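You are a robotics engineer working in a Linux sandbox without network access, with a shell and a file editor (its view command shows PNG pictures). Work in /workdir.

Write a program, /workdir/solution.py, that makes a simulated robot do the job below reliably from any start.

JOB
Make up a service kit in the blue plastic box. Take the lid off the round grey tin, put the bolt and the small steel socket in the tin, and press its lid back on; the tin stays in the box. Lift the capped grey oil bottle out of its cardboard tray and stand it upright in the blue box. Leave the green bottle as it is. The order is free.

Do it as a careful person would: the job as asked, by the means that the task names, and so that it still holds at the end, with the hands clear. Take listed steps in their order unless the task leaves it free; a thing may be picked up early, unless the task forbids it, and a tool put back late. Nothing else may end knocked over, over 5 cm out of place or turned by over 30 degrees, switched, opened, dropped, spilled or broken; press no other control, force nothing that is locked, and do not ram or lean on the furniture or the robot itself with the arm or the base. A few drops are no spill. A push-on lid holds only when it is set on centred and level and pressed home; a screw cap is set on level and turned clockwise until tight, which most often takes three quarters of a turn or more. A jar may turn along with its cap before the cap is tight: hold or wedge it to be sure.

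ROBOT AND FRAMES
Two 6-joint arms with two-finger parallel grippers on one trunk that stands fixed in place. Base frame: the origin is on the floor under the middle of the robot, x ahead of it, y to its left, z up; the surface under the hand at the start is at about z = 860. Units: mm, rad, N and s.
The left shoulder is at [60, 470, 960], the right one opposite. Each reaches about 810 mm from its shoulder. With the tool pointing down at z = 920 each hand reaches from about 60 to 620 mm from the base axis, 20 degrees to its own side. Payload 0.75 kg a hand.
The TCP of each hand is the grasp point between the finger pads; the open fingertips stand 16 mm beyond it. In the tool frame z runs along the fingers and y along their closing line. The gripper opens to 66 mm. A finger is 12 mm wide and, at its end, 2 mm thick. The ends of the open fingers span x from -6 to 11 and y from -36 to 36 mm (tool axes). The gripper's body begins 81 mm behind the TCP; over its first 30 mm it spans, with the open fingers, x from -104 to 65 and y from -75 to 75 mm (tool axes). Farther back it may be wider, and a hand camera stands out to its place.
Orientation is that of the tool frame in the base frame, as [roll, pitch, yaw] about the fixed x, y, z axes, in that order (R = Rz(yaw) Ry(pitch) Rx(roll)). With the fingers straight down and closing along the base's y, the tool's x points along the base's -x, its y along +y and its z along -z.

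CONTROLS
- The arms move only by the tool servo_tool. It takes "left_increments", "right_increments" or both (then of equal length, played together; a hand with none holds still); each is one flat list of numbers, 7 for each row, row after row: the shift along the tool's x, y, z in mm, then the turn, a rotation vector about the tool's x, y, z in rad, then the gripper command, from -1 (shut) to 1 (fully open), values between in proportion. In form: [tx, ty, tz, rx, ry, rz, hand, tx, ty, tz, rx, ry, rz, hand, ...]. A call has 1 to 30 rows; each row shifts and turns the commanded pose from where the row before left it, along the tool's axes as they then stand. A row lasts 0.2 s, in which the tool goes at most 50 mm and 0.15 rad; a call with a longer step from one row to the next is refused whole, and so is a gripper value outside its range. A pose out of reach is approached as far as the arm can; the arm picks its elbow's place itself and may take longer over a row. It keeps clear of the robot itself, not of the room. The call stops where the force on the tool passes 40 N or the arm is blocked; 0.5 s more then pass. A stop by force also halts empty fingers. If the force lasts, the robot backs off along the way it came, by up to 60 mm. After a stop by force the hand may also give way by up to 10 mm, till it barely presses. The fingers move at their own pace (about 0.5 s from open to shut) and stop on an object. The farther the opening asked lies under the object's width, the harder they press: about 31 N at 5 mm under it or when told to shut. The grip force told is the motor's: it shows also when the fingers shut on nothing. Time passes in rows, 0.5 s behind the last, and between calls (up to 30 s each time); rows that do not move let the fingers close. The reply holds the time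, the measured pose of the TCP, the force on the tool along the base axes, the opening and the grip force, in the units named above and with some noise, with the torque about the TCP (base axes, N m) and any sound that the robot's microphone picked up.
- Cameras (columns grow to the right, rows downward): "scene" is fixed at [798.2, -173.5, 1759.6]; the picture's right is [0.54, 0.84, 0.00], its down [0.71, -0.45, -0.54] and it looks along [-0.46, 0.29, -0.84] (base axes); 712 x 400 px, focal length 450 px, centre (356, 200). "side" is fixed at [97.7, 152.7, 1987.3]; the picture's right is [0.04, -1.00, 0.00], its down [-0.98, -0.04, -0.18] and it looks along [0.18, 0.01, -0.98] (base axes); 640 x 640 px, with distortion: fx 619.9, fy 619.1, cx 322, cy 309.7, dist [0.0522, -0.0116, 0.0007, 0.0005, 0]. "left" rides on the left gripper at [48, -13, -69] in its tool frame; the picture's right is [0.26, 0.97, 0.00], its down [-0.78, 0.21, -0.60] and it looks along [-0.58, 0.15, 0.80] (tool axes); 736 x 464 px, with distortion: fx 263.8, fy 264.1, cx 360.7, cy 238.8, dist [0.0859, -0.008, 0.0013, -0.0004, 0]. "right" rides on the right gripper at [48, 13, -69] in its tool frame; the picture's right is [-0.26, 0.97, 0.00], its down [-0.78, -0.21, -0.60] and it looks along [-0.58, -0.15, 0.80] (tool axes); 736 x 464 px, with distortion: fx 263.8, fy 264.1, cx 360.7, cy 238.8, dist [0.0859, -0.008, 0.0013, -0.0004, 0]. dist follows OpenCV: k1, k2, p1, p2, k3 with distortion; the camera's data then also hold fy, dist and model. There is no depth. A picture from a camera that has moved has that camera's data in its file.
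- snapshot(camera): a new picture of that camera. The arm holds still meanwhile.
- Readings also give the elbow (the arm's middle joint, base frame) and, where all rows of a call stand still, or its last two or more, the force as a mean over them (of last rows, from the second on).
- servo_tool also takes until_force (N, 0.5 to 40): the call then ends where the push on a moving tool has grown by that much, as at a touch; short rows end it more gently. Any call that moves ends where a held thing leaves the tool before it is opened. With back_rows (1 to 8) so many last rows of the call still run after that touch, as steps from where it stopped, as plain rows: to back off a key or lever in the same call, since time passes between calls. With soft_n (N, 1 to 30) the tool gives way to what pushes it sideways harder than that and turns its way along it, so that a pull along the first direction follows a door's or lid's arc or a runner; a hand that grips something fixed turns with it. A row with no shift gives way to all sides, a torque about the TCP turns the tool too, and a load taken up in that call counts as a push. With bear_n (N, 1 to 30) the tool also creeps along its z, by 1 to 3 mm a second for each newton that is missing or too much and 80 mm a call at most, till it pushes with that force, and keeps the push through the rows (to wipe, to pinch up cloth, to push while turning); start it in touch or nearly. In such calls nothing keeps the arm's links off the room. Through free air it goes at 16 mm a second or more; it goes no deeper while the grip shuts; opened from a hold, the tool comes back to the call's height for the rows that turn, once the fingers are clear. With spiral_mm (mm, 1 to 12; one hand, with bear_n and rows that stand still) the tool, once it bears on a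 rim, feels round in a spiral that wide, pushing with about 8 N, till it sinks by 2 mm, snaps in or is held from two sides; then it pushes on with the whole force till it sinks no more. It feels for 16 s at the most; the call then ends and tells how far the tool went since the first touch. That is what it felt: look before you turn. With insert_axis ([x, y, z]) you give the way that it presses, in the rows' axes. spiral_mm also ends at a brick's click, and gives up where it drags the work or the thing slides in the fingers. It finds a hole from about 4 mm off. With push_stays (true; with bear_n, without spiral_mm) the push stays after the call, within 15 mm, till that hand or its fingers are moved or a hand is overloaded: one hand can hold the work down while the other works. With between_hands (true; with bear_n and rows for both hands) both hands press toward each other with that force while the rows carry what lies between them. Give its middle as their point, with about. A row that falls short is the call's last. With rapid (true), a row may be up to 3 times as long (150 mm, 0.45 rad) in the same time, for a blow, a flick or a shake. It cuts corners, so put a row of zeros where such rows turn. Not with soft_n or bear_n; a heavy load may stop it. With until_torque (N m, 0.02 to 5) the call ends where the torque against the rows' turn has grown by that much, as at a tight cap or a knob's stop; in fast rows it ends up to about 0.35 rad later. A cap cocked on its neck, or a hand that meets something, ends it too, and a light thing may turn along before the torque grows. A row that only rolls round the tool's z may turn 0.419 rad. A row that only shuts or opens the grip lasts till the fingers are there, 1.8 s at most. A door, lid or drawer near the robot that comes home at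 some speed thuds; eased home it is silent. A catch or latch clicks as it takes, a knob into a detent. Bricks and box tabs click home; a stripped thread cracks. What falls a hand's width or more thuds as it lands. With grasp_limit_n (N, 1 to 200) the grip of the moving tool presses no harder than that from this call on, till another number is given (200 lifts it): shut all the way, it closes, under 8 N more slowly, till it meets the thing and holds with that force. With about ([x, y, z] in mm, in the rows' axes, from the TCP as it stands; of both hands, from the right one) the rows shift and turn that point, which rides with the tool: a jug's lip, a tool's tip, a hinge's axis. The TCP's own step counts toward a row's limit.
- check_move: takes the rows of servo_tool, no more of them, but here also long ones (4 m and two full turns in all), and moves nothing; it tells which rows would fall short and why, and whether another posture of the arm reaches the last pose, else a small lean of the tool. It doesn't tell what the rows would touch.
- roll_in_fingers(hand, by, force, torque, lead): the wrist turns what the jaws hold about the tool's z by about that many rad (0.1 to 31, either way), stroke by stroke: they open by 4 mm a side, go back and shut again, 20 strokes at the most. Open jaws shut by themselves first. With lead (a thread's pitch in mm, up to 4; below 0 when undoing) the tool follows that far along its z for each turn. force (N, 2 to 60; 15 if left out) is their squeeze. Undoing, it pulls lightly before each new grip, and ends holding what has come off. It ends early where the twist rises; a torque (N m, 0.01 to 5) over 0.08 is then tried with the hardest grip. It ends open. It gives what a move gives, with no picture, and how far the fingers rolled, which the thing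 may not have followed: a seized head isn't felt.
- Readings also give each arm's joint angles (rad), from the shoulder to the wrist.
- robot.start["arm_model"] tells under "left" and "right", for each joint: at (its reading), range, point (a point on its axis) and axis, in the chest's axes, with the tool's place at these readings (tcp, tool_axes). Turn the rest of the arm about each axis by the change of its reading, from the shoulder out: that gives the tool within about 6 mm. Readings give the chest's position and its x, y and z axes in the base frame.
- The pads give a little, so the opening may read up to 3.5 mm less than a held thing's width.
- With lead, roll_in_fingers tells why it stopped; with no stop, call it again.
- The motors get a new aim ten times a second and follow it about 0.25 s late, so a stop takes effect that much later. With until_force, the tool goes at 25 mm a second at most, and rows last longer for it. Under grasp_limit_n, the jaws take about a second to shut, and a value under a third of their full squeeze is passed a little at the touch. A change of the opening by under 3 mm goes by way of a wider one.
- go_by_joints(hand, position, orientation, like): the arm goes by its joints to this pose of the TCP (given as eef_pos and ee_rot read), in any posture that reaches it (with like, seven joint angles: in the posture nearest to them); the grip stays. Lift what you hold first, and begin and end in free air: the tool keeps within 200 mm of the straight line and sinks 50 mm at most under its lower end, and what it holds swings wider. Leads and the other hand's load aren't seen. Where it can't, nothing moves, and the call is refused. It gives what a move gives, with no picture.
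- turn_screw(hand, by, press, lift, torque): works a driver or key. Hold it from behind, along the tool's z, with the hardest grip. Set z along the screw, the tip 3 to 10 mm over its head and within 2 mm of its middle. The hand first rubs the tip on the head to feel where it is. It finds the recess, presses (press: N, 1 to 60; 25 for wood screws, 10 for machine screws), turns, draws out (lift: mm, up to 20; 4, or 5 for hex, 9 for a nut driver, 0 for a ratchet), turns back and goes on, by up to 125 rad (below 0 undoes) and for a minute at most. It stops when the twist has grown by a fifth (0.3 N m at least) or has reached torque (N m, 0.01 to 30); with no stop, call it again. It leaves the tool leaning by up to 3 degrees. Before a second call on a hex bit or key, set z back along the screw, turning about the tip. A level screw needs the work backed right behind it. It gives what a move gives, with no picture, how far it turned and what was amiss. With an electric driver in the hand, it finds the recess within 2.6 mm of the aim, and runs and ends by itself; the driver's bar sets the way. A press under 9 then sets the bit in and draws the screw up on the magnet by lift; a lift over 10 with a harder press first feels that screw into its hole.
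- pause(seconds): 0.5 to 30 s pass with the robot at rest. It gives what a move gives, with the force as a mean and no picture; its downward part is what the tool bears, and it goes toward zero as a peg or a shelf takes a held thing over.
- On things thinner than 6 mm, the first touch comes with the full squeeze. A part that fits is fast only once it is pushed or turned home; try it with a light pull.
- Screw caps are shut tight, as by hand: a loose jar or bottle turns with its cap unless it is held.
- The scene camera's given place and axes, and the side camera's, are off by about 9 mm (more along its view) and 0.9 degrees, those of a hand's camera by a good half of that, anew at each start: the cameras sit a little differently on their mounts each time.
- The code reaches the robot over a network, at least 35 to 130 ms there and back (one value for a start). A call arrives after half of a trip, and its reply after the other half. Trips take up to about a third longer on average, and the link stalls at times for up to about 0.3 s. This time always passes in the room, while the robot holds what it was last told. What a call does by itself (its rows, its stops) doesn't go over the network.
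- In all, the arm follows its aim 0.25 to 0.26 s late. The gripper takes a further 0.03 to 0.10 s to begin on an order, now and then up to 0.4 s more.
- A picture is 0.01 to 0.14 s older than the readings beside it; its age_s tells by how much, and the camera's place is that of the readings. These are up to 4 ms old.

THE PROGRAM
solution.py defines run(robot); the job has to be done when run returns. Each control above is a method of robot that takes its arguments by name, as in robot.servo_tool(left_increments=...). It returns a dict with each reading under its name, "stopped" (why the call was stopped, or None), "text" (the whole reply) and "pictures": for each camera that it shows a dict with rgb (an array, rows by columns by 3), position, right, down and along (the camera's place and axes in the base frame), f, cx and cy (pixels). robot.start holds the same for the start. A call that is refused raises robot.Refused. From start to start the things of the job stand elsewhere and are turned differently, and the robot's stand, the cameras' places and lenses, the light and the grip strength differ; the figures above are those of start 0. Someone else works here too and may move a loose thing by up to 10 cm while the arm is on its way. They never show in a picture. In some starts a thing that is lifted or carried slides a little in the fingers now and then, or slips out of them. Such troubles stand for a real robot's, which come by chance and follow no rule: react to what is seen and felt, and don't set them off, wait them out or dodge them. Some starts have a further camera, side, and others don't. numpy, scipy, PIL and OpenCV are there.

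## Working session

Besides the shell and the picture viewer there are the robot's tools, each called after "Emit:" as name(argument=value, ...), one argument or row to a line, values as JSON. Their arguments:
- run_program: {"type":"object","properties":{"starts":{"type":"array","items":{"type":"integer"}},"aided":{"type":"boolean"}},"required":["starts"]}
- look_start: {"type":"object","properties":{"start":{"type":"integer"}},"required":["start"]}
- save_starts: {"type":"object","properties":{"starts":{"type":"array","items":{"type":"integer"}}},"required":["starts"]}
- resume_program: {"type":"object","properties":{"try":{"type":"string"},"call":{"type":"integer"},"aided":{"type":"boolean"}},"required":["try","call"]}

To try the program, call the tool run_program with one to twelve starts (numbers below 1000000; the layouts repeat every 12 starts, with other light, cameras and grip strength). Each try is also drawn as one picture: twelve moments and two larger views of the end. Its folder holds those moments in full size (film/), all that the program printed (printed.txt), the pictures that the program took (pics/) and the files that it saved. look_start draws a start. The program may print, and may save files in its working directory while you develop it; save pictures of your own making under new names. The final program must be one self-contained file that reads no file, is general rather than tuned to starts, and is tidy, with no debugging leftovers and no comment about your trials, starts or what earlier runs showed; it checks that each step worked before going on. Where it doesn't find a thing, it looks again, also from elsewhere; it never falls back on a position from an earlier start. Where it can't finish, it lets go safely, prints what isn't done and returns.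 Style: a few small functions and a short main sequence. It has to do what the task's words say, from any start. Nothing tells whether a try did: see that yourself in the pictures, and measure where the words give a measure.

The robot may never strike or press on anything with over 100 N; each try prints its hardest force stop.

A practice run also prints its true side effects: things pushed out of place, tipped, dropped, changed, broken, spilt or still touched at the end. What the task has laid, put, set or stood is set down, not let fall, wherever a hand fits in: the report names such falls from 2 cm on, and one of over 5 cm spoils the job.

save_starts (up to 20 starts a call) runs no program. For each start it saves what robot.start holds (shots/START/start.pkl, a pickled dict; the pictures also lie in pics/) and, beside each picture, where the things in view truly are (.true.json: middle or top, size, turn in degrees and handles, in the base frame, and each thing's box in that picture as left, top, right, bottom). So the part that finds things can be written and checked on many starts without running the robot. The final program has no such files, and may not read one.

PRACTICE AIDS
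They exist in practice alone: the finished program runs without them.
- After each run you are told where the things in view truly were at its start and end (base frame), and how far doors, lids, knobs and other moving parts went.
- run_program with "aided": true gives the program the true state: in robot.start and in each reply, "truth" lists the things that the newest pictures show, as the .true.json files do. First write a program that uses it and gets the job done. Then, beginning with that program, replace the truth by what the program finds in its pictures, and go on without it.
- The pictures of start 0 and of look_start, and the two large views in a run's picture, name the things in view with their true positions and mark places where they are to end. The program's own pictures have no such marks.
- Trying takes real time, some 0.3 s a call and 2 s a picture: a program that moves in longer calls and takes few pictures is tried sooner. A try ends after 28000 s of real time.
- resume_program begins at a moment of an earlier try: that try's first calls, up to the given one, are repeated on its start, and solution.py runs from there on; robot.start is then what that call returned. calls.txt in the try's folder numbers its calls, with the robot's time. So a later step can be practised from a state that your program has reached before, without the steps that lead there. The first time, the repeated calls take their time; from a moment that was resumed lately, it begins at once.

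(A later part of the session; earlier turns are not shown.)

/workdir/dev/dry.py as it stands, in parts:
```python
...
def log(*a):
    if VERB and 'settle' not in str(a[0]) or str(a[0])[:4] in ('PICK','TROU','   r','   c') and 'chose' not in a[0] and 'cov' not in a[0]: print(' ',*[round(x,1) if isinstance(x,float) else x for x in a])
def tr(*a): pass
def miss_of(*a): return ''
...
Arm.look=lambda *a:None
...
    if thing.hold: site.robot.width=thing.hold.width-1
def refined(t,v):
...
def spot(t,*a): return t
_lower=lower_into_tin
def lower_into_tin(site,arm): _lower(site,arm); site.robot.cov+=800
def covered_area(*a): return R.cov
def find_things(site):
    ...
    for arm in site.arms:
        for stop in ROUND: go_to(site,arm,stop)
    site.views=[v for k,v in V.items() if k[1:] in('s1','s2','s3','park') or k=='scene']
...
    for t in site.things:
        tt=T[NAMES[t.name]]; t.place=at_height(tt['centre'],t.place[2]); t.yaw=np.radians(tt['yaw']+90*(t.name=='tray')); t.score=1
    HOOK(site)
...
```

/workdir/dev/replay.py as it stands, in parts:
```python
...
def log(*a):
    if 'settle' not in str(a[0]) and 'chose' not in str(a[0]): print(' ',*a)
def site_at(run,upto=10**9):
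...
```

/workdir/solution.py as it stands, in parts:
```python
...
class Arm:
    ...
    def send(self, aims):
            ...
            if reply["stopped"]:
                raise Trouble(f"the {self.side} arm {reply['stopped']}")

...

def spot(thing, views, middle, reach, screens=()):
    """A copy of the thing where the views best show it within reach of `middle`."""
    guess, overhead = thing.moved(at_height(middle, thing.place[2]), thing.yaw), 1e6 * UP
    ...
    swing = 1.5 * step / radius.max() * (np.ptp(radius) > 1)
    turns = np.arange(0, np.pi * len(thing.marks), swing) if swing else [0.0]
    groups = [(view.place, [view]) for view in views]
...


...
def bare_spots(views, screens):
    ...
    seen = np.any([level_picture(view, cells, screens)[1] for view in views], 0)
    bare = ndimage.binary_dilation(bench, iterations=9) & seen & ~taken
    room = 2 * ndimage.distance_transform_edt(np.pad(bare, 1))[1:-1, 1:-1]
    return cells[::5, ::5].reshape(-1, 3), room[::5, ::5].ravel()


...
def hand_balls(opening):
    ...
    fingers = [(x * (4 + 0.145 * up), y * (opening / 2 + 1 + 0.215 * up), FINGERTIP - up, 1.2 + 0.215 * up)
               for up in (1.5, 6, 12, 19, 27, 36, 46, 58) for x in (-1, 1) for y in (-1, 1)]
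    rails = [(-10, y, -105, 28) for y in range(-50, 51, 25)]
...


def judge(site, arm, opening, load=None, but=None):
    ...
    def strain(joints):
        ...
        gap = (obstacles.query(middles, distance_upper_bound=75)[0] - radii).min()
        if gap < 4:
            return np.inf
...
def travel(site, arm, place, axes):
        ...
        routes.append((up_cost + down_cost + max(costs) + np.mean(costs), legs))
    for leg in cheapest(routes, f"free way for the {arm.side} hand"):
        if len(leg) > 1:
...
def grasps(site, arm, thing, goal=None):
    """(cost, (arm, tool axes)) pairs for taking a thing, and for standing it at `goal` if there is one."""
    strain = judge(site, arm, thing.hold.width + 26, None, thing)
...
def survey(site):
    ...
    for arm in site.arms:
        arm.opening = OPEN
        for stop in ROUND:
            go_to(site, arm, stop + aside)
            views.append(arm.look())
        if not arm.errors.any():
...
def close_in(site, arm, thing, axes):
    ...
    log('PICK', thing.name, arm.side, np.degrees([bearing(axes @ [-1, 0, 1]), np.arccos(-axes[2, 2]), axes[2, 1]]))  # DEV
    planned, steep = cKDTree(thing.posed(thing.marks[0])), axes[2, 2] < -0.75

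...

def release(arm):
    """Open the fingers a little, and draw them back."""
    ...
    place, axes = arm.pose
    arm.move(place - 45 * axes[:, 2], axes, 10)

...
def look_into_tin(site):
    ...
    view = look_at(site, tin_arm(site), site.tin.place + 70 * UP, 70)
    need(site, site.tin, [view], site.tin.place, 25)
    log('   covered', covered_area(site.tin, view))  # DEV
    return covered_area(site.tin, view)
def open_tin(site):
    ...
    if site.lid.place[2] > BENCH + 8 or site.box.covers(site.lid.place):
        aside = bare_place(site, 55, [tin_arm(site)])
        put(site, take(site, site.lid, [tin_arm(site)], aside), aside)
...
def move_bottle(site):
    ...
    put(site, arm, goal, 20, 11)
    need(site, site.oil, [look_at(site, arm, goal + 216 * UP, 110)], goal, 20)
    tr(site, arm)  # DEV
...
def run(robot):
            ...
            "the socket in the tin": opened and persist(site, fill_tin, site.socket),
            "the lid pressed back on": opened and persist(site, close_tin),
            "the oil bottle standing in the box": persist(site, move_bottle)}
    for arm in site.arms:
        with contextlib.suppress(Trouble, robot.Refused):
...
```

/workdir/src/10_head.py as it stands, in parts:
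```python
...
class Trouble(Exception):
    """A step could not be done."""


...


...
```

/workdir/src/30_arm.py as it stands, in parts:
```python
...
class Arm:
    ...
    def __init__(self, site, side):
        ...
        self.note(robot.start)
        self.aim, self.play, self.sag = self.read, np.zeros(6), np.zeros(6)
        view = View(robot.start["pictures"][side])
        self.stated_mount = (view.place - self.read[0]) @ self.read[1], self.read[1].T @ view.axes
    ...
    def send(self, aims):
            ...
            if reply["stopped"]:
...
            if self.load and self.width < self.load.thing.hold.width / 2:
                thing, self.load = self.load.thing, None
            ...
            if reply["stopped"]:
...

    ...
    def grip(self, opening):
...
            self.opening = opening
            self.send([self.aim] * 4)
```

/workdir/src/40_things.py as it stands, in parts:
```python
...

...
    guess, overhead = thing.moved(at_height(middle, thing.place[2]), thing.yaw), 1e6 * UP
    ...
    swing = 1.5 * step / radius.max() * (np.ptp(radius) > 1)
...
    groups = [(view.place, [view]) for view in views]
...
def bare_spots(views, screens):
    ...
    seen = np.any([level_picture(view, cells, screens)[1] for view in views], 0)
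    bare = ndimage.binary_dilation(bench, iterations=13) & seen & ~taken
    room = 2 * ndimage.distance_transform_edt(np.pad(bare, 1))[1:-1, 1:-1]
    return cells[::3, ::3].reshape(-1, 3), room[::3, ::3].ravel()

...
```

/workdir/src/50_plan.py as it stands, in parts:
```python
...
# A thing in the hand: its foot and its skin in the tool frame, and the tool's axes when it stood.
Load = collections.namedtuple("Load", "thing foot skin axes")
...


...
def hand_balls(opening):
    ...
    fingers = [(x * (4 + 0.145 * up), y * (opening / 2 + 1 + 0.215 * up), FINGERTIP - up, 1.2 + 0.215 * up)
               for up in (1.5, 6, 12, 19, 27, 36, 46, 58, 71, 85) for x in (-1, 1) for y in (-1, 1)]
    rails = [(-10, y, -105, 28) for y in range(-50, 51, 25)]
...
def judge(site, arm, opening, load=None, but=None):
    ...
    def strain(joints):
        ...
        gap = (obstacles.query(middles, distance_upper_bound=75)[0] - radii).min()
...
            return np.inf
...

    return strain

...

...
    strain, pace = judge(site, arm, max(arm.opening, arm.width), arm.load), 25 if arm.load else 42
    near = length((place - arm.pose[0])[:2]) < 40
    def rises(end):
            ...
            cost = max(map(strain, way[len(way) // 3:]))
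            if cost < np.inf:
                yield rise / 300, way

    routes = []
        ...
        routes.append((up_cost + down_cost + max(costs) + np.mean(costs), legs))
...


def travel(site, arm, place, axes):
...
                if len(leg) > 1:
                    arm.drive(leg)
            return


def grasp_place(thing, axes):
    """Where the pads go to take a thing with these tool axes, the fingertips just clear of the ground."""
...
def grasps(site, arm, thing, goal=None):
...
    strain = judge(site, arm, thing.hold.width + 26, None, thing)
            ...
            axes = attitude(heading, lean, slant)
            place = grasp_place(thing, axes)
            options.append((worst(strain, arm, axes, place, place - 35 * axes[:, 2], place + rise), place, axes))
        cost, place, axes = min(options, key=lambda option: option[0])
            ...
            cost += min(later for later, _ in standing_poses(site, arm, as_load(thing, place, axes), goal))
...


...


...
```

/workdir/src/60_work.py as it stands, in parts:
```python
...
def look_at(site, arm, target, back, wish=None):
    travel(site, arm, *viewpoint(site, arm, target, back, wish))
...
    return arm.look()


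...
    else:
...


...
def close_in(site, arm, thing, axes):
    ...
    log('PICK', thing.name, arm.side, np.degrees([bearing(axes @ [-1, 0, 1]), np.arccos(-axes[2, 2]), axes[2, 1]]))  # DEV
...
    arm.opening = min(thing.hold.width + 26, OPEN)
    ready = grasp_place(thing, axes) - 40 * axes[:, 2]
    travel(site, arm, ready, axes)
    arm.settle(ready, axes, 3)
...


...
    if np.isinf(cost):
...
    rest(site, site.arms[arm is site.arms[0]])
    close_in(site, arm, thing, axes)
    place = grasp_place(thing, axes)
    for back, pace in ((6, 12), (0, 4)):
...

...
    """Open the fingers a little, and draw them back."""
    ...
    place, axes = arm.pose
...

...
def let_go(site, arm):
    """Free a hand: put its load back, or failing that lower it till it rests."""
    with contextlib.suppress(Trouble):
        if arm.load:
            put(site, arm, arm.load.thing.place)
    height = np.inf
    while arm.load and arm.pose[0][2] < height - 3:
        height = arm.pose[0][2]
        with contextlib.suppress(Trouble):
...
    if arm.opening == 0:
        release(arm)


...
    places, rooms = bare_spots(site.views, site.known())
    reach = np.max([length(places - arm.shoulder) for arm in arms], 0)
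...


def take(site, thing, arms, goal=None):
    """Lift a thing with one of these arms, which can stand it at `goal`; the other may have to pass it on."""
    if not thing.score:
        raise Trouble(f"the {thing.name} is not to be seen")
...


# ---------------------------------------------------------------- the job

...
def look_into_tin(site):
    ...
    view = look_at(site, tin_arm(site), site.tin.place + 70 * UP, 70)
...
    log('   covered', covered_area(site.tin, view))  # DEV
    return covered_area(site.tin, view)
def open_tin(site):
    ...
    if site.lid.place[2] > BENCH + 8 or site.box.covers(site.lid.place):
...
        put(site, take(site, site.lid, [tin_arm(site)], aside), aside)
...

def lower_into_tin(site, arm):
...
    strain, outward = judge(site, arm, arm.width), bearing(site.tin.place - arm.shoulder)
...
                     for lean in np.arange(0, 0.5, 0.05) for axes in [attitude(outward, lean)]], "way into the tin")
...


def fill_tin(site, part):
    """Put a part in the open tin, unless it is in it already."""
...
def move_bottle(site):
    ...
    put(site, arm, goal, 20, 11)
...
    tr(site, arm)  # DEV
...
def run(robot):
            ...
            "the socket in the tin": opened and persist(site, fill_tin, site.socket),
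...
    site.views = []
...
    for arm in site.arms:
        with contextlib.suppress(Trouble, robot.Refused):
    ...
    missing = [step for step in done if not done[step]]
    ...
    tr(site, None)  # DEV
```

View /workdir/v/m.png

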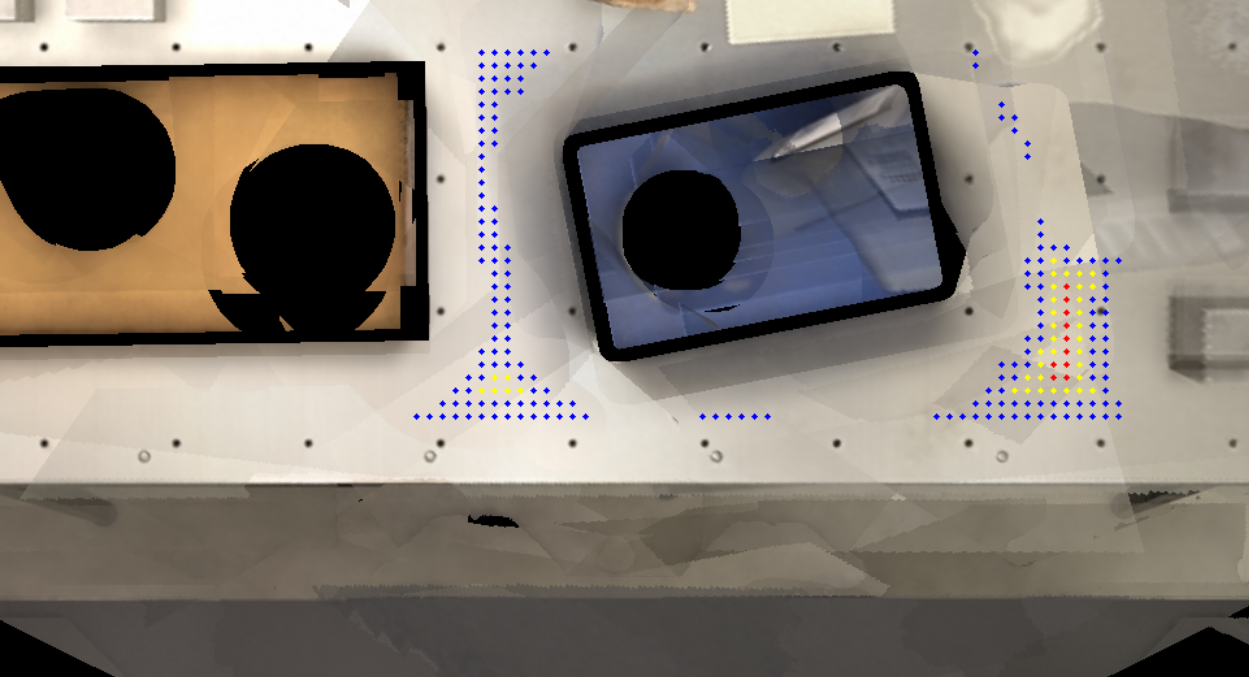

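```bash
cd /workdir && python3 - <<'EOF'
def sub(f,a,b):
    s=open(f).read(); assert s.count(a)==1,(f,a,s.count(a)); open(f,'w').write(s.replace(a,b))
def swap(f,first,after,new):
    s=open(f).read(); a=s.index(first); b=s.index(after,a) if after else len(s)
    open(f,'w').write(s[:a]+new+s[b:])
H,A,T,P,W=['src/%s.py'%n for n in ('10_head','30_arm','40_things','50_plan','60_work')]
sub(H,'''    """A step could not be done."""
''','''    """A step could not be done."""


class Stopped(Trouble):
    """The robot cut a move short."""
''')
sub(A,'''                self.aim, self.play, self.sag = self.read, np.zeros(6), np.zeros(6)
            if self.load''','''                self.aim, self.play = self.read, np.zeros(6)
            if self.load''')
sub(A,'''raise Trouble(f"the {self.side} arm {reply['stopped']}")''','''raise Stopped(f"the {self.side} arm {reply['stopped']}")''')
sub(A,'''        self.opening = opening
        self.send([self.aim] * 4)''','''        if opening != self.opening:
            self.opening = opening
            self.send([self.aim] * 4)''')
sub(T,'def spot(thing, views, middle, reach, screens=()):\n    """A copy of the thing where the views best show it within reach of `middle`."""','def spot(thing, views, middle, reach, screens=(), turning=1.0):\n    """A copy of the thing where the views best show it: within reach of `middle`, and that share of all its turns."""')
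sub(T,'turns = np.arange(0, np.pi * len(thing.marks), swing) if swing else [0.0]','span = turning * np.pi * len(thing.marks)\n    turns = np.arange(0, span, swing) - span / 2 if swing else [0.0]')
sub(T,'iterations=9','iterations=13')
sub(T,'cells[::5, ::5].reshape(-1, 3), room[::5, ::5].ravel()','cells[::3, ::3].reshape(-1, 3), room[::3, ::3].ravel()')
sub(P,'(1.5, 6, 12, 19, 27, 36, 46, 58)','(1.5, 6, 12, 19, 27, 36, 46, 58, 71, 85)')
swap(P,'        if gap < 4:','    return strain','''        if gap < -1:
            return np.inf
        return (2 * max(1 - gap / 25, 0) ** 2 + 0.5 * max(7 - gap, 0) + 25 * max(1 - joints[2], 0) ** 2
                + 2 * max(0.2 - abs(joints[4]), 0) + 0.3 * abs(joints[3]) + 0.1 * abs(joints[5]))

''')
sub(P,'''def travel(site, arm, place, axes):
    """Go up, over and down to a pose, clear of all things."""
''','''def route(site, arm, place, axes):
    """The three legs up, over and down to a pose, clear of all things."""
''')
swap(P,'    for leg in cheapest(routes','def grasp_place','''    return cheapest(routes, f"free way for the {arm.side} hand")


def travel(site, arm, place, axes):
    """Go to a pose. The joints' friction alone can set off a stop, so it is tried once more after one."""
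    for last_try in (False, True):
        with contextlib.suppress(() if last_try else Stopped):
            for leg in route(site, arm, place, axes):
                if len(leg) > 1:
                    arm.drive(leg)
            return


''')
sub(P,'''    """(cost, (arm, tool axes)) pairs for taking a thing, and for standing it at `goal` if there is one."""''','''    """The ways in which an arm can take a thing, and stand it at `goal` if there is one."""''')
sub(P,'''        if cost < np.inf:
            yield cost + abs(lean) + 3 * abs(slant), (arm, axes)
''','''        yield Grasp(cost + abs(lean) + 3 * abs(slant), arm, axes)


def best_grasp(site, thing, arms, goal):
    return min((grasp for arm in arms for grasp in grasps(site, arm, thing, goal)), key=lambda grasp: grasp.cost)
''')
sub(P,'''Load = collections.namedtuple("Load", "thing foot skin axes")
''','''Load = collections.namedtuple("Load", "thing foot skin axes")
Grasp = collections.namedtuple("Grasp", "cost arm axes")
''')
sub(W,'''        arm.opening = OPEN
        for stop in ROUND:
            go_to(site, arm, stop + aside)
''','''        for stop in ROUND:
            go_to(site, arm, stop + aside)
            arm.grip(OPEN)
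''')
sub(W,'''    arm.opening = OPEN
    travel(site, arm, *viewpoint(site, arm, target, back, wish))
    return arm.look()
''','''    travel(site, arm, *viewpoint(site, arm, target, back, wish))
    arm.grip(OPEN)
    return arm.look()


def confirm(site, thing, view):
    """Note just where a close view shows a thing, which must be about where it was."""
    if view.place[2] > thing.place[2] + thing.height + 50:
        found = spot(thing, [view], thing.place, 15, site.known(thing), 0.06)
    else:
        found = refined(thing, [view])
    log('   confirm', thing.name, found.place - thing.place, np.degrees(found.yaw - thing.yaw).round(), round(found.score, 2), miss_of(site, found))  # DEV
    if found.score < 0.7 * thing.enough or length(found.place - thing.place) > 12:
        raise Trouble(f"the {thing.name} is not where it should be")
    thing.place, thing.yaw = found.place, found.yaw
''')
swap(W,'    planned, steep = cKDTree','    place = grasp_place(thing, axes)\n    for back','''    confirm(site, thing, look_at(site, arm, thing.posed(thing.hold.point), 110, axes if axes[2, 2] < -0.75 else None))
    arm.opening = min(thing.hold.width + 26, OPEN)
    ready = grasp_place(thing, axes) - 40 * axes[:, 2]
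    travel(site, arm, ready, axes)
    arm.settle(ready, axes, 3)
    confirm(site, thing, arm.look())


def pick(site, thing, grasp):
    """Grip a thing and lift it clear. Gives the arm that holds it."""
    cost, arm, axes = grasp
    log('   cost', cost)  # DEV
    if np.isinf(cost):
        raise Trouble(f"there is no way to take the {thing.name}")
    rest(site, site.arms[arm is site.arms[0]])
    close_in(site, arm, thing, axes)
''')
sub(W,'''def release(arm):''','''def release(arm, back=45):''')
sub(W,'arm.move(place - 45 * axes[:, 2], axes, 10)','arm.move(place - back * axes[:, 2], axes, 10)')
swap(W,'    with contextlib.suppress(Trouble):\n        height = np.inf','# ---------------------------------------------------------------- the job','''    height = np.inf
    while arm.load and arm.pose[0][2] < height - 3:
        height = arm.pose[0][2]
        with contextlib.suppress(Trouble):
            arm.move(arm.pose[0] - 22 * UP, arm.pose[1], 5, free=False)
    if arm.opening == 0:
        release(arm)


def bare_places(site, room, arms):
    """(cost, place) pairs, best first, of places on the bench with so much bare room, for these arms."""
    places, rooms = bare_spots(site.views, site.known())
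    reach = np.max([length(places - arm.shoulder) for arm in arms], 0)
    costs = np.maximum(reach, 400) - 4 * np.minimum(rooms, room + 35)
    fit = (rooms >= room) & (300 < reach) & (reach < 700) & ~site.box.covers(places) & ~site.tray.covers(places)
    return [(costs[i], places[i]) for i in np.argsort(costs) if fit[i]]


def take(site, thing, arms, goal=None):
    """Lift a thing with one of these arms, which can stand it at `goal`; the other may have to pass it on."""
    if not thing.score:
        raise Trouble(f"the {thing.name} is not to be seen")
    grasp = best_grasp(site, thing, arms, goal)
    for _, between in bare_places(site, thing.radius - 2, site.arms)[:1] if grasp.cost > 2.5 else []:
        first = best_grasp(site, thing, site.arms, between)
        second = best_grasp(site, thing.moved(between, thing.yaw), arms, goal)
        log('   relay?', between, grasp.cost, first.cost, second.cost)  # DEV
        if max(first.cost, second.cost) + 1 < grasp.cost:
            put(site, pick(site, thing, first), between)
            grasp = best_grasp(site, thing, arms, goal)
    return pick(site, thing, grasp)


''')
sub(W,'    need(site, site.tin, [view], site.tin.place, 25)\n','    confirm(site, site.tin, view)\n')
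sub(W,'aside = bare_place(site, 55, [tin_arm(site)])','aside = cheapest(bare_places(site, 55, [tin_arm(site)]), "bare place for the lid")')
swap(W,'def lower_into_tin','def fill_tin','''def lower_into_tin(site, arm):
    """Lower the load to just over the floor of the tin, let go of it and come right out."""
    strain, outward = judge(site, arm, arm.width), bearing(site.tin.place - arm.shoulder)
    axes = cheapest([(worst(strain, arm, axes, site.tin.place + 50 * UP - 75 * axes[:, 2]) + 3 * lean, axes)
                     for lean in np.arange(0, 0.5, 0.05) for axes in [attitude(outward, lean)]], "way into the tin")
    over = 50 * UP - 75 * axes[:, 2]
    travel(site, arm, site.tin.place + over, axes)
    confirm(site, site.tin, arm.look())
    arm.settle(site.tin.place + over, axes, 1.5)
    depth = min(84, 107 - lowest(arm, axes))
    arm.move(site.tin.place + over + depth * axes[:, 2], axes, 8, free=False)
    log('   in tin', np.degrees(np.arccos(-axes[2, 2])), arm.pose[0] - site.tin.place - over - depth * axes[:, 2], arm.width); tr(site, arm)  # DEV
    release(arm, depth)


''')
sub(W,'    need(site, site.oil, [look_at(site, arm, goal + 216 * UP, 110)], goal, 20)','    confirm(site, site.oil, look_at(site, arm, goal + 216 * UP, 110))')
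sub(W,'''            "the lid pressed back on": opened and persist(site, close_tin),
            "the oil bottle standing in the box": persist(site, move_bottle)}
''','''            "the lid pressed back on": opened and persist(site, close_tin)}
    site.views = []
    done["the oil bottle standing in the box"] = persist(site, move_bottle)
''')
s=open('dev/dry.py').read()
s=s.replace('''def see(site,thing,views,mid,reach):
    if thing.hold: site.robot.width=thing.hold.width-1
    return True''','''def confirm(site,thing,view):
    if thing.hold: site.robot.width=thing.hold.width-1''')
s=s.replace("('PICK','TROU')","('PICK','TROU','   r','   c') and 'chose' not in a[0] and 'cov' not in a[0]")
s=s.replace("    for t in site.things:\n","    if site.box.score:\n        site.views=[v for k,v in V.items() if k[1:] in('s1','s2','s3','park') or k=='scene']; return\n    for t in site.things:\n")
s=s.replace("print(' ',*a)","print(' ',*[round(x,1) if isinstance(x,float) else x for x in a])")
open('dev/dry.py','w').write(s)
EOF
python3 dev/dry.py 2>&1 | tr '\n' ' ' | sed 's/==/\n==/g; s/PICK//g; s/The kit is made up.//; s/  */ /g' | cut -c1-430
```

```text
== 12 0 cost 0.1 lid right [41.1 5.7 0. ] cost 0.2 bolt right [-31. 0. 0.] cost 0.6 socket right [71.8 34.4 0. ] cost 0.1 lid right [21.7 5.7 0. ] cost 1.0 oil bottle left [-32.1 57.3 0. ] 122 calls 1698 rows 17s 
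== 13 1 cost 0.1 lid right [41.1 5.7 0. ] cost 1.5 bolt right [136.7 30.7 -11.4] relay? [264. 0. 860.] 8.4 0.2 0.0 cost 0.2 socket left [0.1 5.7 0. ] cost 0.0 socket right [66.5 0. 0. ] cost 0.1 lid right [24.3 5.7 0. ] cost 1.0 oil bottle left [-34.2 57.3 0. ] The kit is made up. 147 calls 2048 rows 29s 
== 14 2 cost 0.0 lid right [36.6 0. 0. ] cost 0.1 bolt right [136. 0. 0.] cost 0.5 socket right [51.9 22.9 0. ] cost 0.0 lid right [13.4 0. 0. ] cost 1.3 oil bottle left [-30.2 63. 0. ] The kit is made up. 124 calls 1709 rows 15s 
== 15 3 cost 0.0 lid right [36.6 0. 0. ] cost 0.2 bolt right [81. 11.5 0. ] cost 0.8 socket right [73.2 34.4 0. ] cost 0.0 lid right [16.3 0. 0. ] cost 1.3 oil bottle left [-35.1 63. 0. ] The kit is made up. 124 calls 1692 rows 16s 
== 16 4 cost 0.1 lid right [41.1 5.7 0. ] cost 0.5 bolt right [93.3 8.1 -5.7] cost 0.6 socket right [73.2 34.4 0. ] cost 0.1 lid right [24.4 5.7 0. ] cost 1.3 oil bottle left [-20.4 57.3 0. ] The kit is made up. 120 calls 1672 rows 16s 
== 17 5 cost 0.0 lid right [37.1 0. 0. ] cost 0.7 bolt right [138.2 12.8 -5.7] relay? [288. 0. 860.] 6.8 1.8 0.2 cost 1.8 socket left [-45.2 16.2 11.4] cost 0.2 socket right [12.5 5.7 0. ] cost 0.0 lid right [28. 0. 0.] cost 1.2 oil bottle left [-34.1 63. 0. ] The kit is made up. 152 calls 2154 rows 26s 
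== 6 6 cost 0.0 lid right [39.7 0. 0. ] cost 0.1 bolt right [60. 5.7 0. ] cost 0.4 socket right [32.1 17.2 0. ] cost 0.0 lid right [16.6 0. 0. ] cost 1.0 oil bottle left [-28.8 57.3 0. ] The kit is made up. 120 calls 1678 rows 18s 
== 19 7 cost 0.4 lid right [46.9 22.9 0. ] cost 0.7 bolt right [97.2 12.8 -5.7] cost 0.7 socket right [70.7 34.4 0. ] cost 0.4 lid right [24.5 22.9 0. ] cost 5.7 oil bottle left [-29.5 91.7 0. ] The kit is made up. 123 calls 1822 rows 15s 
== 20 8 cost 0.1 lid right [41.1 5.7 0. ] cost 1.3 bolt right [ 87.3 12.8 -11.4] cost 0.9 socket right [71.8 34.4 0. ] cost 0.1 lid right [18.8 5.7 0. ] cost 1.0 oil bottle left [-28.6 57.3 0. ] The kit is made up. 124 calls 1755 rows 13s 
== 9 9 cost 0.1 lid right [41.1 5.7 0. ] cost 0.0 bolt right [59. 0. 0.] cost 0.1 socket right [26.9 0. 0. ] cost 0.1 lid right [17. 5.7 0. ] cost 1.4 oil bottle left [-12.6 57.3 0. ] The kit is made up. 119 calls 1652 rows 16s 
== 10 10 cost 0.3 lid right [37.7 17.2 0. ] cost 0.2 bolt right [-38. 0. 0.] cost 0.3 socket right [3.1 5.7 0. ] cost 0.3 lid right [24.2 17.2 0. ] cost 1.2 oil bottle left [-32.1 63. 0. ] The kit is made up. 120 calls 1723 rows 15s 
== 23 11 cost 0.1 lid right [41.1 5.7 0. ] cost 1.8 bolt right [ 77.9 25.5 -11.4] cost 0.2 socket right [66.5 11.5 0. ] cost 0.1 lid right [22. 5.7 0. ] cost 1.0 oil bottle left [-34.9 57.3 0. ] The kit is made up. 119 calls 1680 rows 20s 
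```

```bash
cd /workdir && ls && wc -l src/*.py && cat src/10_head.py src/20_view.py src/30_arm.py
```

```text
__pycache__
dev
pics
runs
shots
solution.py
src
start0
tab.py
v
   77 src/10_head.py
  157 src/20_view.py
  222 src/30_arm.py
  277 src/40_things.py
  169 src/50_plan.py
  336 src/60_work.py
 1238 total
"""Make up the service kit: bolt and socket into the tin, lid back on, oil bottle into the box.

Each arm calibrates itself on the bench's grid of holes, so that pictures and moves share one
frame. Things are found by fitting their known shapes to the pictures. Units: mm, rad, N.
"""
import collections
import contextlib
import copy
import itertools

import cv2
import numpy as np
from scipy import ndimage
from scipy.spatial import cKDTree
from scipy.spatial.transform import Rotation

BENCH = 860.0
HOLE_PITCH = 101.6
UP = np.array([0.0, 0.0, 1.0])


class Trouble(Exception):
    """A step could not be done."""


class Stopped(Trouble):
    """The robot cut a move short."""


# ---------------------------------------------------------------- geometry

def turn(vector):
    return cv2.Rodrigues(np.asarray(vector, float))[0]


def rotvec(matrix):
    return Rotation.from_matrix(matrix).as_rotvec()


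def length(vector):
    return np.linalg.norm(vector, axis=-1)


def unit(vector):
    return vector / length(vector)[..., None]


def toward(angle):
    return np.array([np.cos(angle), np.sin(angle), 0.0])


def bearing(vector):
    return np.arctan2(vector[1], vector[0])


def wrapped(angle, period=2 * np.pi):
    return (angle + period / 2) % period - period / 2


def lattice(*axes):
    return np.stack(np.meshgrid(*axes, indexing="ij"), -1)


def at_height(place, z):
    return np.array([place[0], place[1], z], float)


def attitude(heading, lean=0.0, slant=0.0):
    """Tool axes: fingers down, camera facing `heading`, fingertips leaning that way and slanting sideways."""
    return turn(heading * UP) @ turn([slant, 0, 0]) @ turn([0, -lean, 0]) @ np.diag([-1.0, 1.0, -1.0])


def slopes(function, x, steps):
    """A function's value and its Jacobian by finite differences."""
    value = function(x)
    return value, np.stack([(function(x + d) - value) / d.sum() for d in np.diag(steps)], -1)


# ---------------------------------------------------------------- pictures

class View:
    """A picture with the place, axes and lens of its camera."""

    def __init__(self, picture):
        self.rgb = np.ascontiguousarray(picture["rgb"][..., :3], np.uint8)
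        self.place = np.array(picture["position"], float)
        self.axes = turn(rotvec(np.transpose([picture[k] for k in ("right", "down", "along")])))
        self.focal = np.array([picture["f"], picture.get("fy", picture["f"])], float)
        self.centre = np.array([picture["cx"], picture["cy"]], float)
        self.lens = np.array(picture.get("dist", np.zeros(5)), float)
        self.grey = cv2.cvtColor(self.rgb, cv2.COLOR_RGB2GRAY).astype(np.float32)
        self.nodes = np.zeros((0, 3))  # the bench's holes that it shows
        brightness = cv2.blur(self.rgb.max(2), (3, 3))
        _, labels, sizes, _ = cv2.connectedComponentsWithStats((brightness < 0.3 * np.percentile(brightness, 95)).view(np.uint8))
        black = (labels > 0) & (sizes[labels, cv2.CC_STAT_AREA] > 2000)
        self.clear = cv2.erode((~black).view(np.uint8), np.ones((7, 7), np.uint8))  # not hidden by the robot

    def project(self, points):
        local = (points - self.place) @ self.axes
        x, y = (local[..., i] / np.maximum(local[..., 2], 1e-3) for i in (0, 1))
        k1, k2, p1, p2, k3 = self.lens
        r2 = np.minimum(x * x + y * y, 4)
        gain = 1 + r2 * (k1 + r2 * (k2 + r2 * k3)) + 2 * (p1 * y.clip(-2, 2) + p2 * x.clip(-2, 2))
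        return np.stack([x * gain + p2 * r2, y * gain + p1 * r2], -1) * self.focal + self.centre

    def rays(self, pixels):
        flat = ((np.asarray(pixels, float) - self.centre) / self.focal).reshape(-1, 1, 2)
        flat = cv2.undistortPointsIter(flat, np.eye(3), self.lens, None, None, (3, 20, 1e-8))[:, 0]
        return unit(np.c_[flat, np.ones(len(flat))]) @ self.axes.T

    def on_level(self, pixels, z):
        """Where the rays of these pixels meet the level z."""
        rays = self.rays(pixels)
        return self.place + rays * ((z - self.place[2]) / np.minimum(rays[:, 2], -1e-3))[:, None]


def sample(image, pixels, outside=np.nan):
    return ndimage.map_coordinates(image, [pixels[..., 1], pixels[..., 0]], order=1, cval=outside)


def find_holes(view):
    """The pixels of the small round dark spots on the bench."""
    grey = cv2.GaussianBlur(view.grey, (0, 0), 0.7)
    ground = cv2.morphologyEx(grey, cv2.MORPH_CLOSE, np.ones((31, 31), np.uint8))
    shade = grey / np.maximum(ground, 1)
    labels, _ = ndimage.label((shade < 0.66) & (ground > 60))
    holes = []
    for index, (rows, columns) in enumerate(ndimage.find_objects(labels), 1):
        y, x = np.nonzero(labels[rows, columns] == index)
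        around = shade[max(rows.start - 3, 0):rows.stop + 3, max(columns.start - 3, 0):columns.stop + 3]
        if not 2 < len(x) < 900 or around.shape != (y.max() + 7, x.max() + 7):
            continue
        if min(around[[0, -1]].min(), around[:, [0, -1]].min()) < 0.7:
            continue
        pixel = np.average([x, y], 1, 1 - around[y + 3, x + 3]) + [columns.start, rows.start]
        spot = view.on_level(pixel + [[0, 0], [1, 0], [0, 1]], BENCH)[:, :2]
        scale = spot[1:] - spot[0]
        narrow, wide = 4 * np.sqrt(np.linalg.eigvalsh(scale.T @ (np.cov(x, y) + np.eye(2) / 12) @ scale))
        if 3 < narrow and wide < min(11, 1.8 * narrow):
            holes.append(pixel)
    return np.reshape(holes, (-1, 2))


def guess_grid(view, holes, swing):
    """Lay the holes on the bench, turning the camera by up to `swing` so that they form a grid.

    Gives their places, and the place of one node of that grid.
    """
    tilt = np.arange(-swing, swing + 1e-3, 0.0105)
    turns = Rotation.from_rotvec(lattice(tilt, tilt, tilt).reshape(-1, 3)).as_matrix()
    rays = view.rays(holes) @ turns.transpose(0, 2, 1)
    spots = view.place[:2] + rays[..., :2] * (BENCH - view.place[2]) / np.minimum(rays[..., 2:], -0.05)
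    waves = np.exp(2j * np.pi * spots / HOLE_PITCH).sum(1)
    best = np.abs(waves).sum(1).argmax()
    return spots[best], np.angle(waves[best]) * HOLE_PITCH / (2 * np.pi)


def robust_update(misses, mean, cov, noise, start=None):
    """Bayes update of a Gaussian by the residuals `misses(x)`, of which some may be outliers.

    Gives the new mean and covariance, and the residuals that are left.
    """
    x = mean if start is None else start
    prior = np.linalg.inv(cov)
    for width in noise * np.array([30, 10, 4, 2, 2]):
        miss, jacobian = slopes(misses, x, 1e-3 * np.sqrt(np.diag(cov)))
        weight = 1 / (1 + (miss * miss).sum(1) / width ** 2) ** 2 / (width / 2) ** 2
        information = prior + np.einsum("n,nki,nkj->ij", weight, jacobian, jacobian)
        pull = prior @ (mean - x) - np.einsum("n,nki,nk->i", weight, jacobian, miss)
        x = x + np.linalg.solve(information, pull)
    return x, np.linalg.inv(information), length(misses(x))


def align(posed, errors, doubt, grid, swing=0.0):
    """Learn a camera's errors from the bench's holes in its picture, `posed(errors)`.

    Gives the errors, their covariance and a node of the grid; all as before if the holes do not fit.
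    """
    view, lost = posed(errors), not errors.any()
    holes, needed = find_holes(view), 6 if lost else 1
    if len(holes) < needed:
        return errors, doubt, grid
    spots, node = guess_grid(view, holes, swing) if lost else (view.on_level(holes, BENCH)[:, :2], grid)
    off = wrapped(spots - node, HOLE_PITCH)
    anchor = node if grid is None else grid
    near = length(off) < 22
    nodes = np.c_[spots - off + wrapped(anchor - node, HOLE_PITCH), np.full(len(off), BENCH)][near]
    if near.any():
        better, surer, left = robust_update(lambda e: posed(e).project(nodes) - holes[near],
                                            errors, doubt, 0.6 if lost else 0.3)
        view.holes = (left < 1).sum(), len(holes)  # DEV
        if (left < 1).sum() >= max(needed, len(left) / 2):
            view.nodes = nodes[left < 1]
            return better, surer, anchor
    return errors, doubt, grid


def fixed_view(picture, grid):
    """The view of a fixed camera, with its pose corrected."""
    view = View(picture)
    place, axes = view.place, view.axes

    def posed(errors):
        view.place, view.axes = place + errors[:3], turn(errors[3:]) @ axes
        return view

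    return posed(align(posed, np.zeros(6), np.diag(np.repeat([10, 0.015], 3) ** 2), grid)[0])


def fit_outline(looks, outline, guess, spread, reaches):
    """Move a shape till its outline lies where each look's image falls most steeply.

    `looks` are (view, image) pairs; `outline(view, x)` gives pixels and outward normals.
    Gives the shape's parameters and the share of its visible outline that was met.
    """
    x = guess = np.array(guess, float)
    for reach in reaches:
        steps = np.arange(-reach - 1, reach + 1.1, 0.25)
        edges = []
        for view, image in looks:
            pixels, normals = outline(view, x)
            profile = sample(image, pixels[:, None] + steps[:, None] * normals[:, None])
            fall = np.nan_to_num(profile[:, :-8] - profile[:, 8:])
            clear = fall.max(1) > max(0.25 * np.percentile(fall.max(1), 80), 1e-3)
            edge = pixels + normals * steps[4 + fall.argmax(1), None]
            edges.append((view, edge[clear], normals[clear], clear, np.isfinite(profile).all(1).sum()))

        def misses(x):
            return np.concatenate([((outline(view, x)[0][clear] - edge) * normals).sum(1, keepdims=True)
                                   for view, edge, normals, clear, _ in edges])

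        x, _, left = robust_update(misses, guess, np.diag(np.square(spread)), max(0.4, reach / 8), x)
    return x, (left < 1).sum() / max(sum(e[-1] for e in edges), 30)


# ---------------------------------------------------------------- arms

JOINTS = [0, 1, 3, 4, 5, 6]
MARGIN = np.array([0.1, 0.1, 0.35, 0.1, 0.08, 0.3])  # kept from the joints' stops
OPEN = 66.0
FINGERTIP = 16.0
FINGER_EDGE = np.array([[10.4, 11.0, -8], [5.7, 0.4, 16], [-4.5, 0.2, 16], [-12.2, 2.0, -8]])
PAD_MIDDLE = np.array([2.3, 0.0, 0.0])
PLAY = np.array([0.002, 0.015, 0.006, 0.0025, 0.004, 0.0025])  # how far friction holds each joint back
# An arm's errors: joint zeros, shift and tilt of its foot, shift of the pads, turn of the camera,
# and last a shift and a turn that hold for one picture only.
ARM_ERRORS = np.repeat([0.05, 12, 0.003, 1.2, 0.005, 0.6, 0.002], [6, 3, 3, 3, 3, 3, 3])
ARM_DRIFT = np.r_[0.025 * ARM_ERRORS[:12], np.zeros(6), ARM_ERRORS[18:]]


def finger_outline(view, mount):
    """The edges of the open fingers, for a camera shifted and turned on its mount (tool frame)."""
    shares = np.linspace(0.12, 0.88, 12)[:, None, None]
    sides = [(FINGER_EDGE + [0, OPEN / 2, 0]) * [1, side, 1] for side in (1, -1)]
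    starts, ends = np.vstack([sides[0][:-1], sides[1][1:]]), np.vstack([sides[0][1:], sides[1][:-1]])
    here, ahead = (view.project(view.place + (starts + s * (ends - starts) - view.place - mount[:3])
                                @ turn(mount[3:])).reshape(-1, 2) for s in (shares, shares + 0.01))
    return here, unit(ahead - here) @ [[0, 1], [-1, 0]]


def eased(span):
    """Shares of a way, row by row, that begin and end gently; `span` is its length in rows at full pace."""
    shares = np.linspace(0, 1, 2 + int(1.5 * span))[1:]
    return shares ** 2 * (3 - 2 * shares)


def arc(start, goal, pace):
    """Joint readings, row by row, evenly from one set to another; no row goes over `pace` mm."""
    span = np.abs(goal - start) @ [700, 700, 500, 320, 320, 320] / pace
    return list(start + np.outer(eased(span), goal - start))


class Arm:
    """One arm with its gripper and camera, moved by the true pose of the middle of its pads."""

    def __init__(self, site, side):
        robot, self.site, self.side = site.robot, site, side
        self.model = {key: np.array(value, float) for key, value in robot.start["arm_model"][side].items()}
        self.chest = np.array(robot.start["chest position"], float)
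        self.shoulder = self.chest + self.model["point"][1]
        self.upright = self.chain(np.zeros(6))
        self.errors, self.doubt = np.zeros(len(ARM_ERRORS)), np.diag(ARM_ERRORS ** 2)
        self.opening, self.load, self.sounds = OPEN, None, ""
        self.note(robot.start)
        self.aim, self.play, self.sag = self.read, np.zeros(6), np.zeros(6)
        view = View(robot.start["pictures"][side])
        self.stated_mount = (view.place - self.read[0]) @ self.read[1], self.read[1].T @ view.axes
        self.mount = None

    def note(self, reply):
        def get(name):
            return np.array(reply[f"{self.side}_{name}"], float)

        self.read = get("eef_pos"), Rotation.from_euler("xyz", get("ee_rot")).as_matrix()
        self.force, self.width = get("wrist_force"), float(get("width"))
        self.joints = get("joint angles")[JOINTS]
        self.sounds += str(reply.get("heard") or "")

    # ---- kinematics

    def chain(self, joints):
        """The tool's place and axes at these joint angles, and each joint's place and axis."""
        axes, shift, pivots, hinges = np.eye(3), self.chest, [], []
        for index, angle in zip(JOINTS, joints):
            point, hinge = self.model["point"][index], unit(self.model["axis"][index])
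            pivots.append(shift + axes @ point)
            hinges.append(axes @ hinge)
            axes = axes @ turn(hinge * (angle - self.model["at"][index]))
            shift = pivots[-1] - axes @ point
        return (shift + axes @ self.model["tcp"], axes @ self.model["tool_axes"].T,
                np.array(pivots), np.array(hinges))

    def corrected(self, read, joints, errors):
        """The true pose that belongs to a pose as read."""
        place, axes = self.chain(joints)[:2]
        true_place, true_axes = self.chain(joints + errors[:6])[:2]
        tilt = turn(errors[9:12] + errors[21:24])
        axes = tilt @ true_axes @ axes.T @ read[1]
        place = read[0] + true_place - place + errors[6:9] + errors[18:21]
        place = place + np.cross(errors[9:12], place - self.shoulder)
        return place + axes @ (PAD_MIDDLE + errors[12:15]), axes

    @property
    def pose(self):
        return self.corrected(self.read, self.joints, self.errors)

    def plain_joints(self, place, axes):
        """The joint angles of a faultless arm for this pose, with the elbow up."""
        tool, _, pivots, hinges = self.upright
        upper, fore = length(pivots[[2, 4]] - pivots[[1, 2]])
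        crook = np.arcsin((pivots[2] - pivots[1])[0] / upper)
        wrist = place - length(tool - pivots[4]) * axes[:, 2] - pivots[1]
        bend = np.arccos(np.clip((wrist @ wrist - upper ** 2 - fore ** 2) / (2 * upper * fore), -1, 1))
        pitch = np.arctan2(length(wrist[:2]), wrist[2]) - np.arctan2(fore * np.sin(bend), upper + fore * np.cos(bend))
        hand = turn([0, -pitch - bend, 0]) @ turn(-bearing(wrist) * UP) @ axes
        roll = wrapped(bearing(hand[:, 2]), np.pi) * min(1, 10 * length(hand[:2, 2]))
        hand = turn(-roll * UP) @ hand
        angles = [bearing(wrist), pitch - crook, bend + crook, roll, np.arctan2(*hand[::2, 2]), np.arctan2(*hand[1, :2])]
        return angles * np.sign(hinges.sum(1))

    def solve(self, place, axes):
        """The joint readings that put the pads in this pose, or None where it is out of reach."""
        joints = self.plain_joints(place, axes) - self.errors[:6]
        now, now_axes = self.corrected(self.chain(joints)[:2], joints, self.errors)
        joints = self.plain_joints(2 * place - now, axes @ now_axes.T @ axes) - self.errors[:6]
        low, high = self.model["range"][JOINTS].T
        return joints if (np.minimum(joints - low, high - joints) > MARGIN).all() else None

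    # ---- calibration

    def calibrate_mount(self, picture):
        """Find where the camera sits from how it sees the open fingers."""
        view = View(picture)
        view.place, view.axes = self.stated_mount
        dark = cv2.GaussianBlur(130 - np.minimum(view.rgb.max(2), 130).astype(np.float32), (0, 0), 0.8)

        def contrast(shift):
            pixels, normals = finger_outline(view, np.r_[shift, 0, 0, 0])
            return np.minimum(sample(dark, pixels - 3 * normals, 0) - sample(dark, pixels + 3 * normals, 0), 50).sum()

        span = np.arange(-17.0, 17.1, 2)
        shift = max(lattice(span, span, 1.5 * span[2:-2]).reshape(-1, 3), key=contrast)
        mount, share = fit_outline([(view, dark)], finger_outline, np.r_[shift, 0, 0, 0],
                                   [10] * 3 + [0.005] * 3, (8, 4, 2))
        if share < 0.5:
            raise Trouble(f"the {self.side} camera does not show its fingers")
        self.mount = view.place + mount[:3], turn(mount[3:]) @ view.axes

    def register(self, picture):
        """Learn the arm's errors from the holes in a picture, and give it its true camera pose."""
        if self.mount is None:
            self.calibrate_mount(picture)
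        view = View(picture)
        axes = view.axes @ self.stated_mount[1].T
        read = view.place - axes @ self.stated_mount[0], axes

        def posed(errors):
            place, axes = self.corrected(read, self.joints, errors)
            axes = axes @ turn(errors[15:18])
            view.place, view.axes = place + axes @ self.mount[0], axes @ self.mount[1]
            return view

        self.errors[18:] = self.doubt[18:] = self.doubt[:, 18:] = 0
        self.doubt += np.diag(ARM_DRIFT * np.repeat([1, 8 if self.load else 1], [18, 6])) ** 2
        self.errors, self.doubt, self.site.grid = align(posed, self.errors, self.doubt, self.site.grid, 0.175)
        return posed(self.errors)

    def look(self):
        return self.register(self.site.robot.snapshot(camera=self.side)["pictures"][self.side])

    # ---- motion

    def line(self, start, goal, pace):
        """Joint readings, row by row, along the straight line between two poses; None where out of reach."""
        shift, twist = goal[0] - start[0], rotvec(goal[1] @ start[1].T)
        return [self.solve(start[0] + share * shift, turn(share * twist) @ start[1])
                for share in eased(max(length(shift), 320 * length(twist)) / pace)]

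    def send(self, aims):
        """Command these poses row by row, with the fingers at `opening`."""
        for first in range(0, len(aims), 30):
            batch = aims[first:first + 30]
            rows = [[*(place - before[0]) @ before[1], *rotvec(before[1].T @ axes), 2 * self.opening / OPEN - 1]
                    for before, (place, axes) in zip([self.aim, *batch], batch)]
            reply = self.site.robot.servo_tool(**{f"{self.side}_increments": np.ravel(rows).tolist()})
            self.aim = batch[-1]
            self.note(reply)
            if reply.get("heard") or reply["stopped"]: log('   heard', reply.get("heard"), reply["stopped"], reply["time_s"])  # DEV
            if reply["stopped"]:
                self.aim, self.play = self.read, np.zeros(6)
            if self.load and self.width < self.load.thing.hold.width / 2:
                thing, self.load = self.load.thing, None
                raise Trouble(f"the {thing.name} slipped out of the fingers")
            if reply["stopped"]:
                raise Stopped(f"the {self.side} arm {reply['stopped']}")

    def drive(self, way, free=True):
        """Steer through these joint readings, one to a row.

        The order leads each joint by its sag and by the play that its friction has to take up.
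        In `free` air, what the joints still lack at the end is put down to sag.
        """
        if any(joints is None for joints in way):
            raise Trouble(f"the way is out of the {self.side} hand's reach")
        orders, play = [], self.play
        for before, joints in zip([self.joints, *way], way):
            play = np.clip(play + 20 * (joints - before), -PLAY, PLAY)
            orders.append(joints + self.sag + play)
        self.send([self.chain(order)[:2] for order in orders + orders[-1:]])
        lag = orders[-1] - self.joints
        self.play = np.clip(lag - self.sag, -PLAY, PLAY)
        self.sag = np.clip(lag - self.play, -0.08, 0.08) if free else self.sag

    def move(self, place, axes, pace=20, free=True):
        self.drive(self.line(self.pose, (place, axes), pace), free)

    def settle(self, place, axes, within=1.0):
        """Work off friction and sag till the hand is `within` so many mm of a pose in free air."""
        for tries in range(10):
            now, now_axes = self.pose
            miss = np.r_[place - now, 70 * rotvec(axes @ now_axes.T)]
            log('      settle', miss[:3], np.degrees(miss[3:] / 70), 1000 * self.sag)  # DEV
            if length(miss[:3]) > 4 + 14 * 0.7 ** tries:
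                raise Trouble(f"the {self.side} hand did not get to where it was sent")
            if length(miss.reshape(2, 3)).max() < within:
                break
            _, _, pivots, hinges = self.chain(self.joints)
            jacobian = np.c_[np.cross(hinges, now - pivots), 70 * hinges].T
            step = np.linalg.solve(jacobian.T @ jacobian + np.diag((3000 * PLAY) ** 2), jacobian.T @ miss)
            step[length(jacobian.T) * np.abs(step) < 0.3 * within] = 0
            self.drive(arc(self.joints, self.joints + step, 15))

    def grip(self, opening):
        if opening != self.opening:
            self.opening = opening
            self.send([self.aim] * 4)
```

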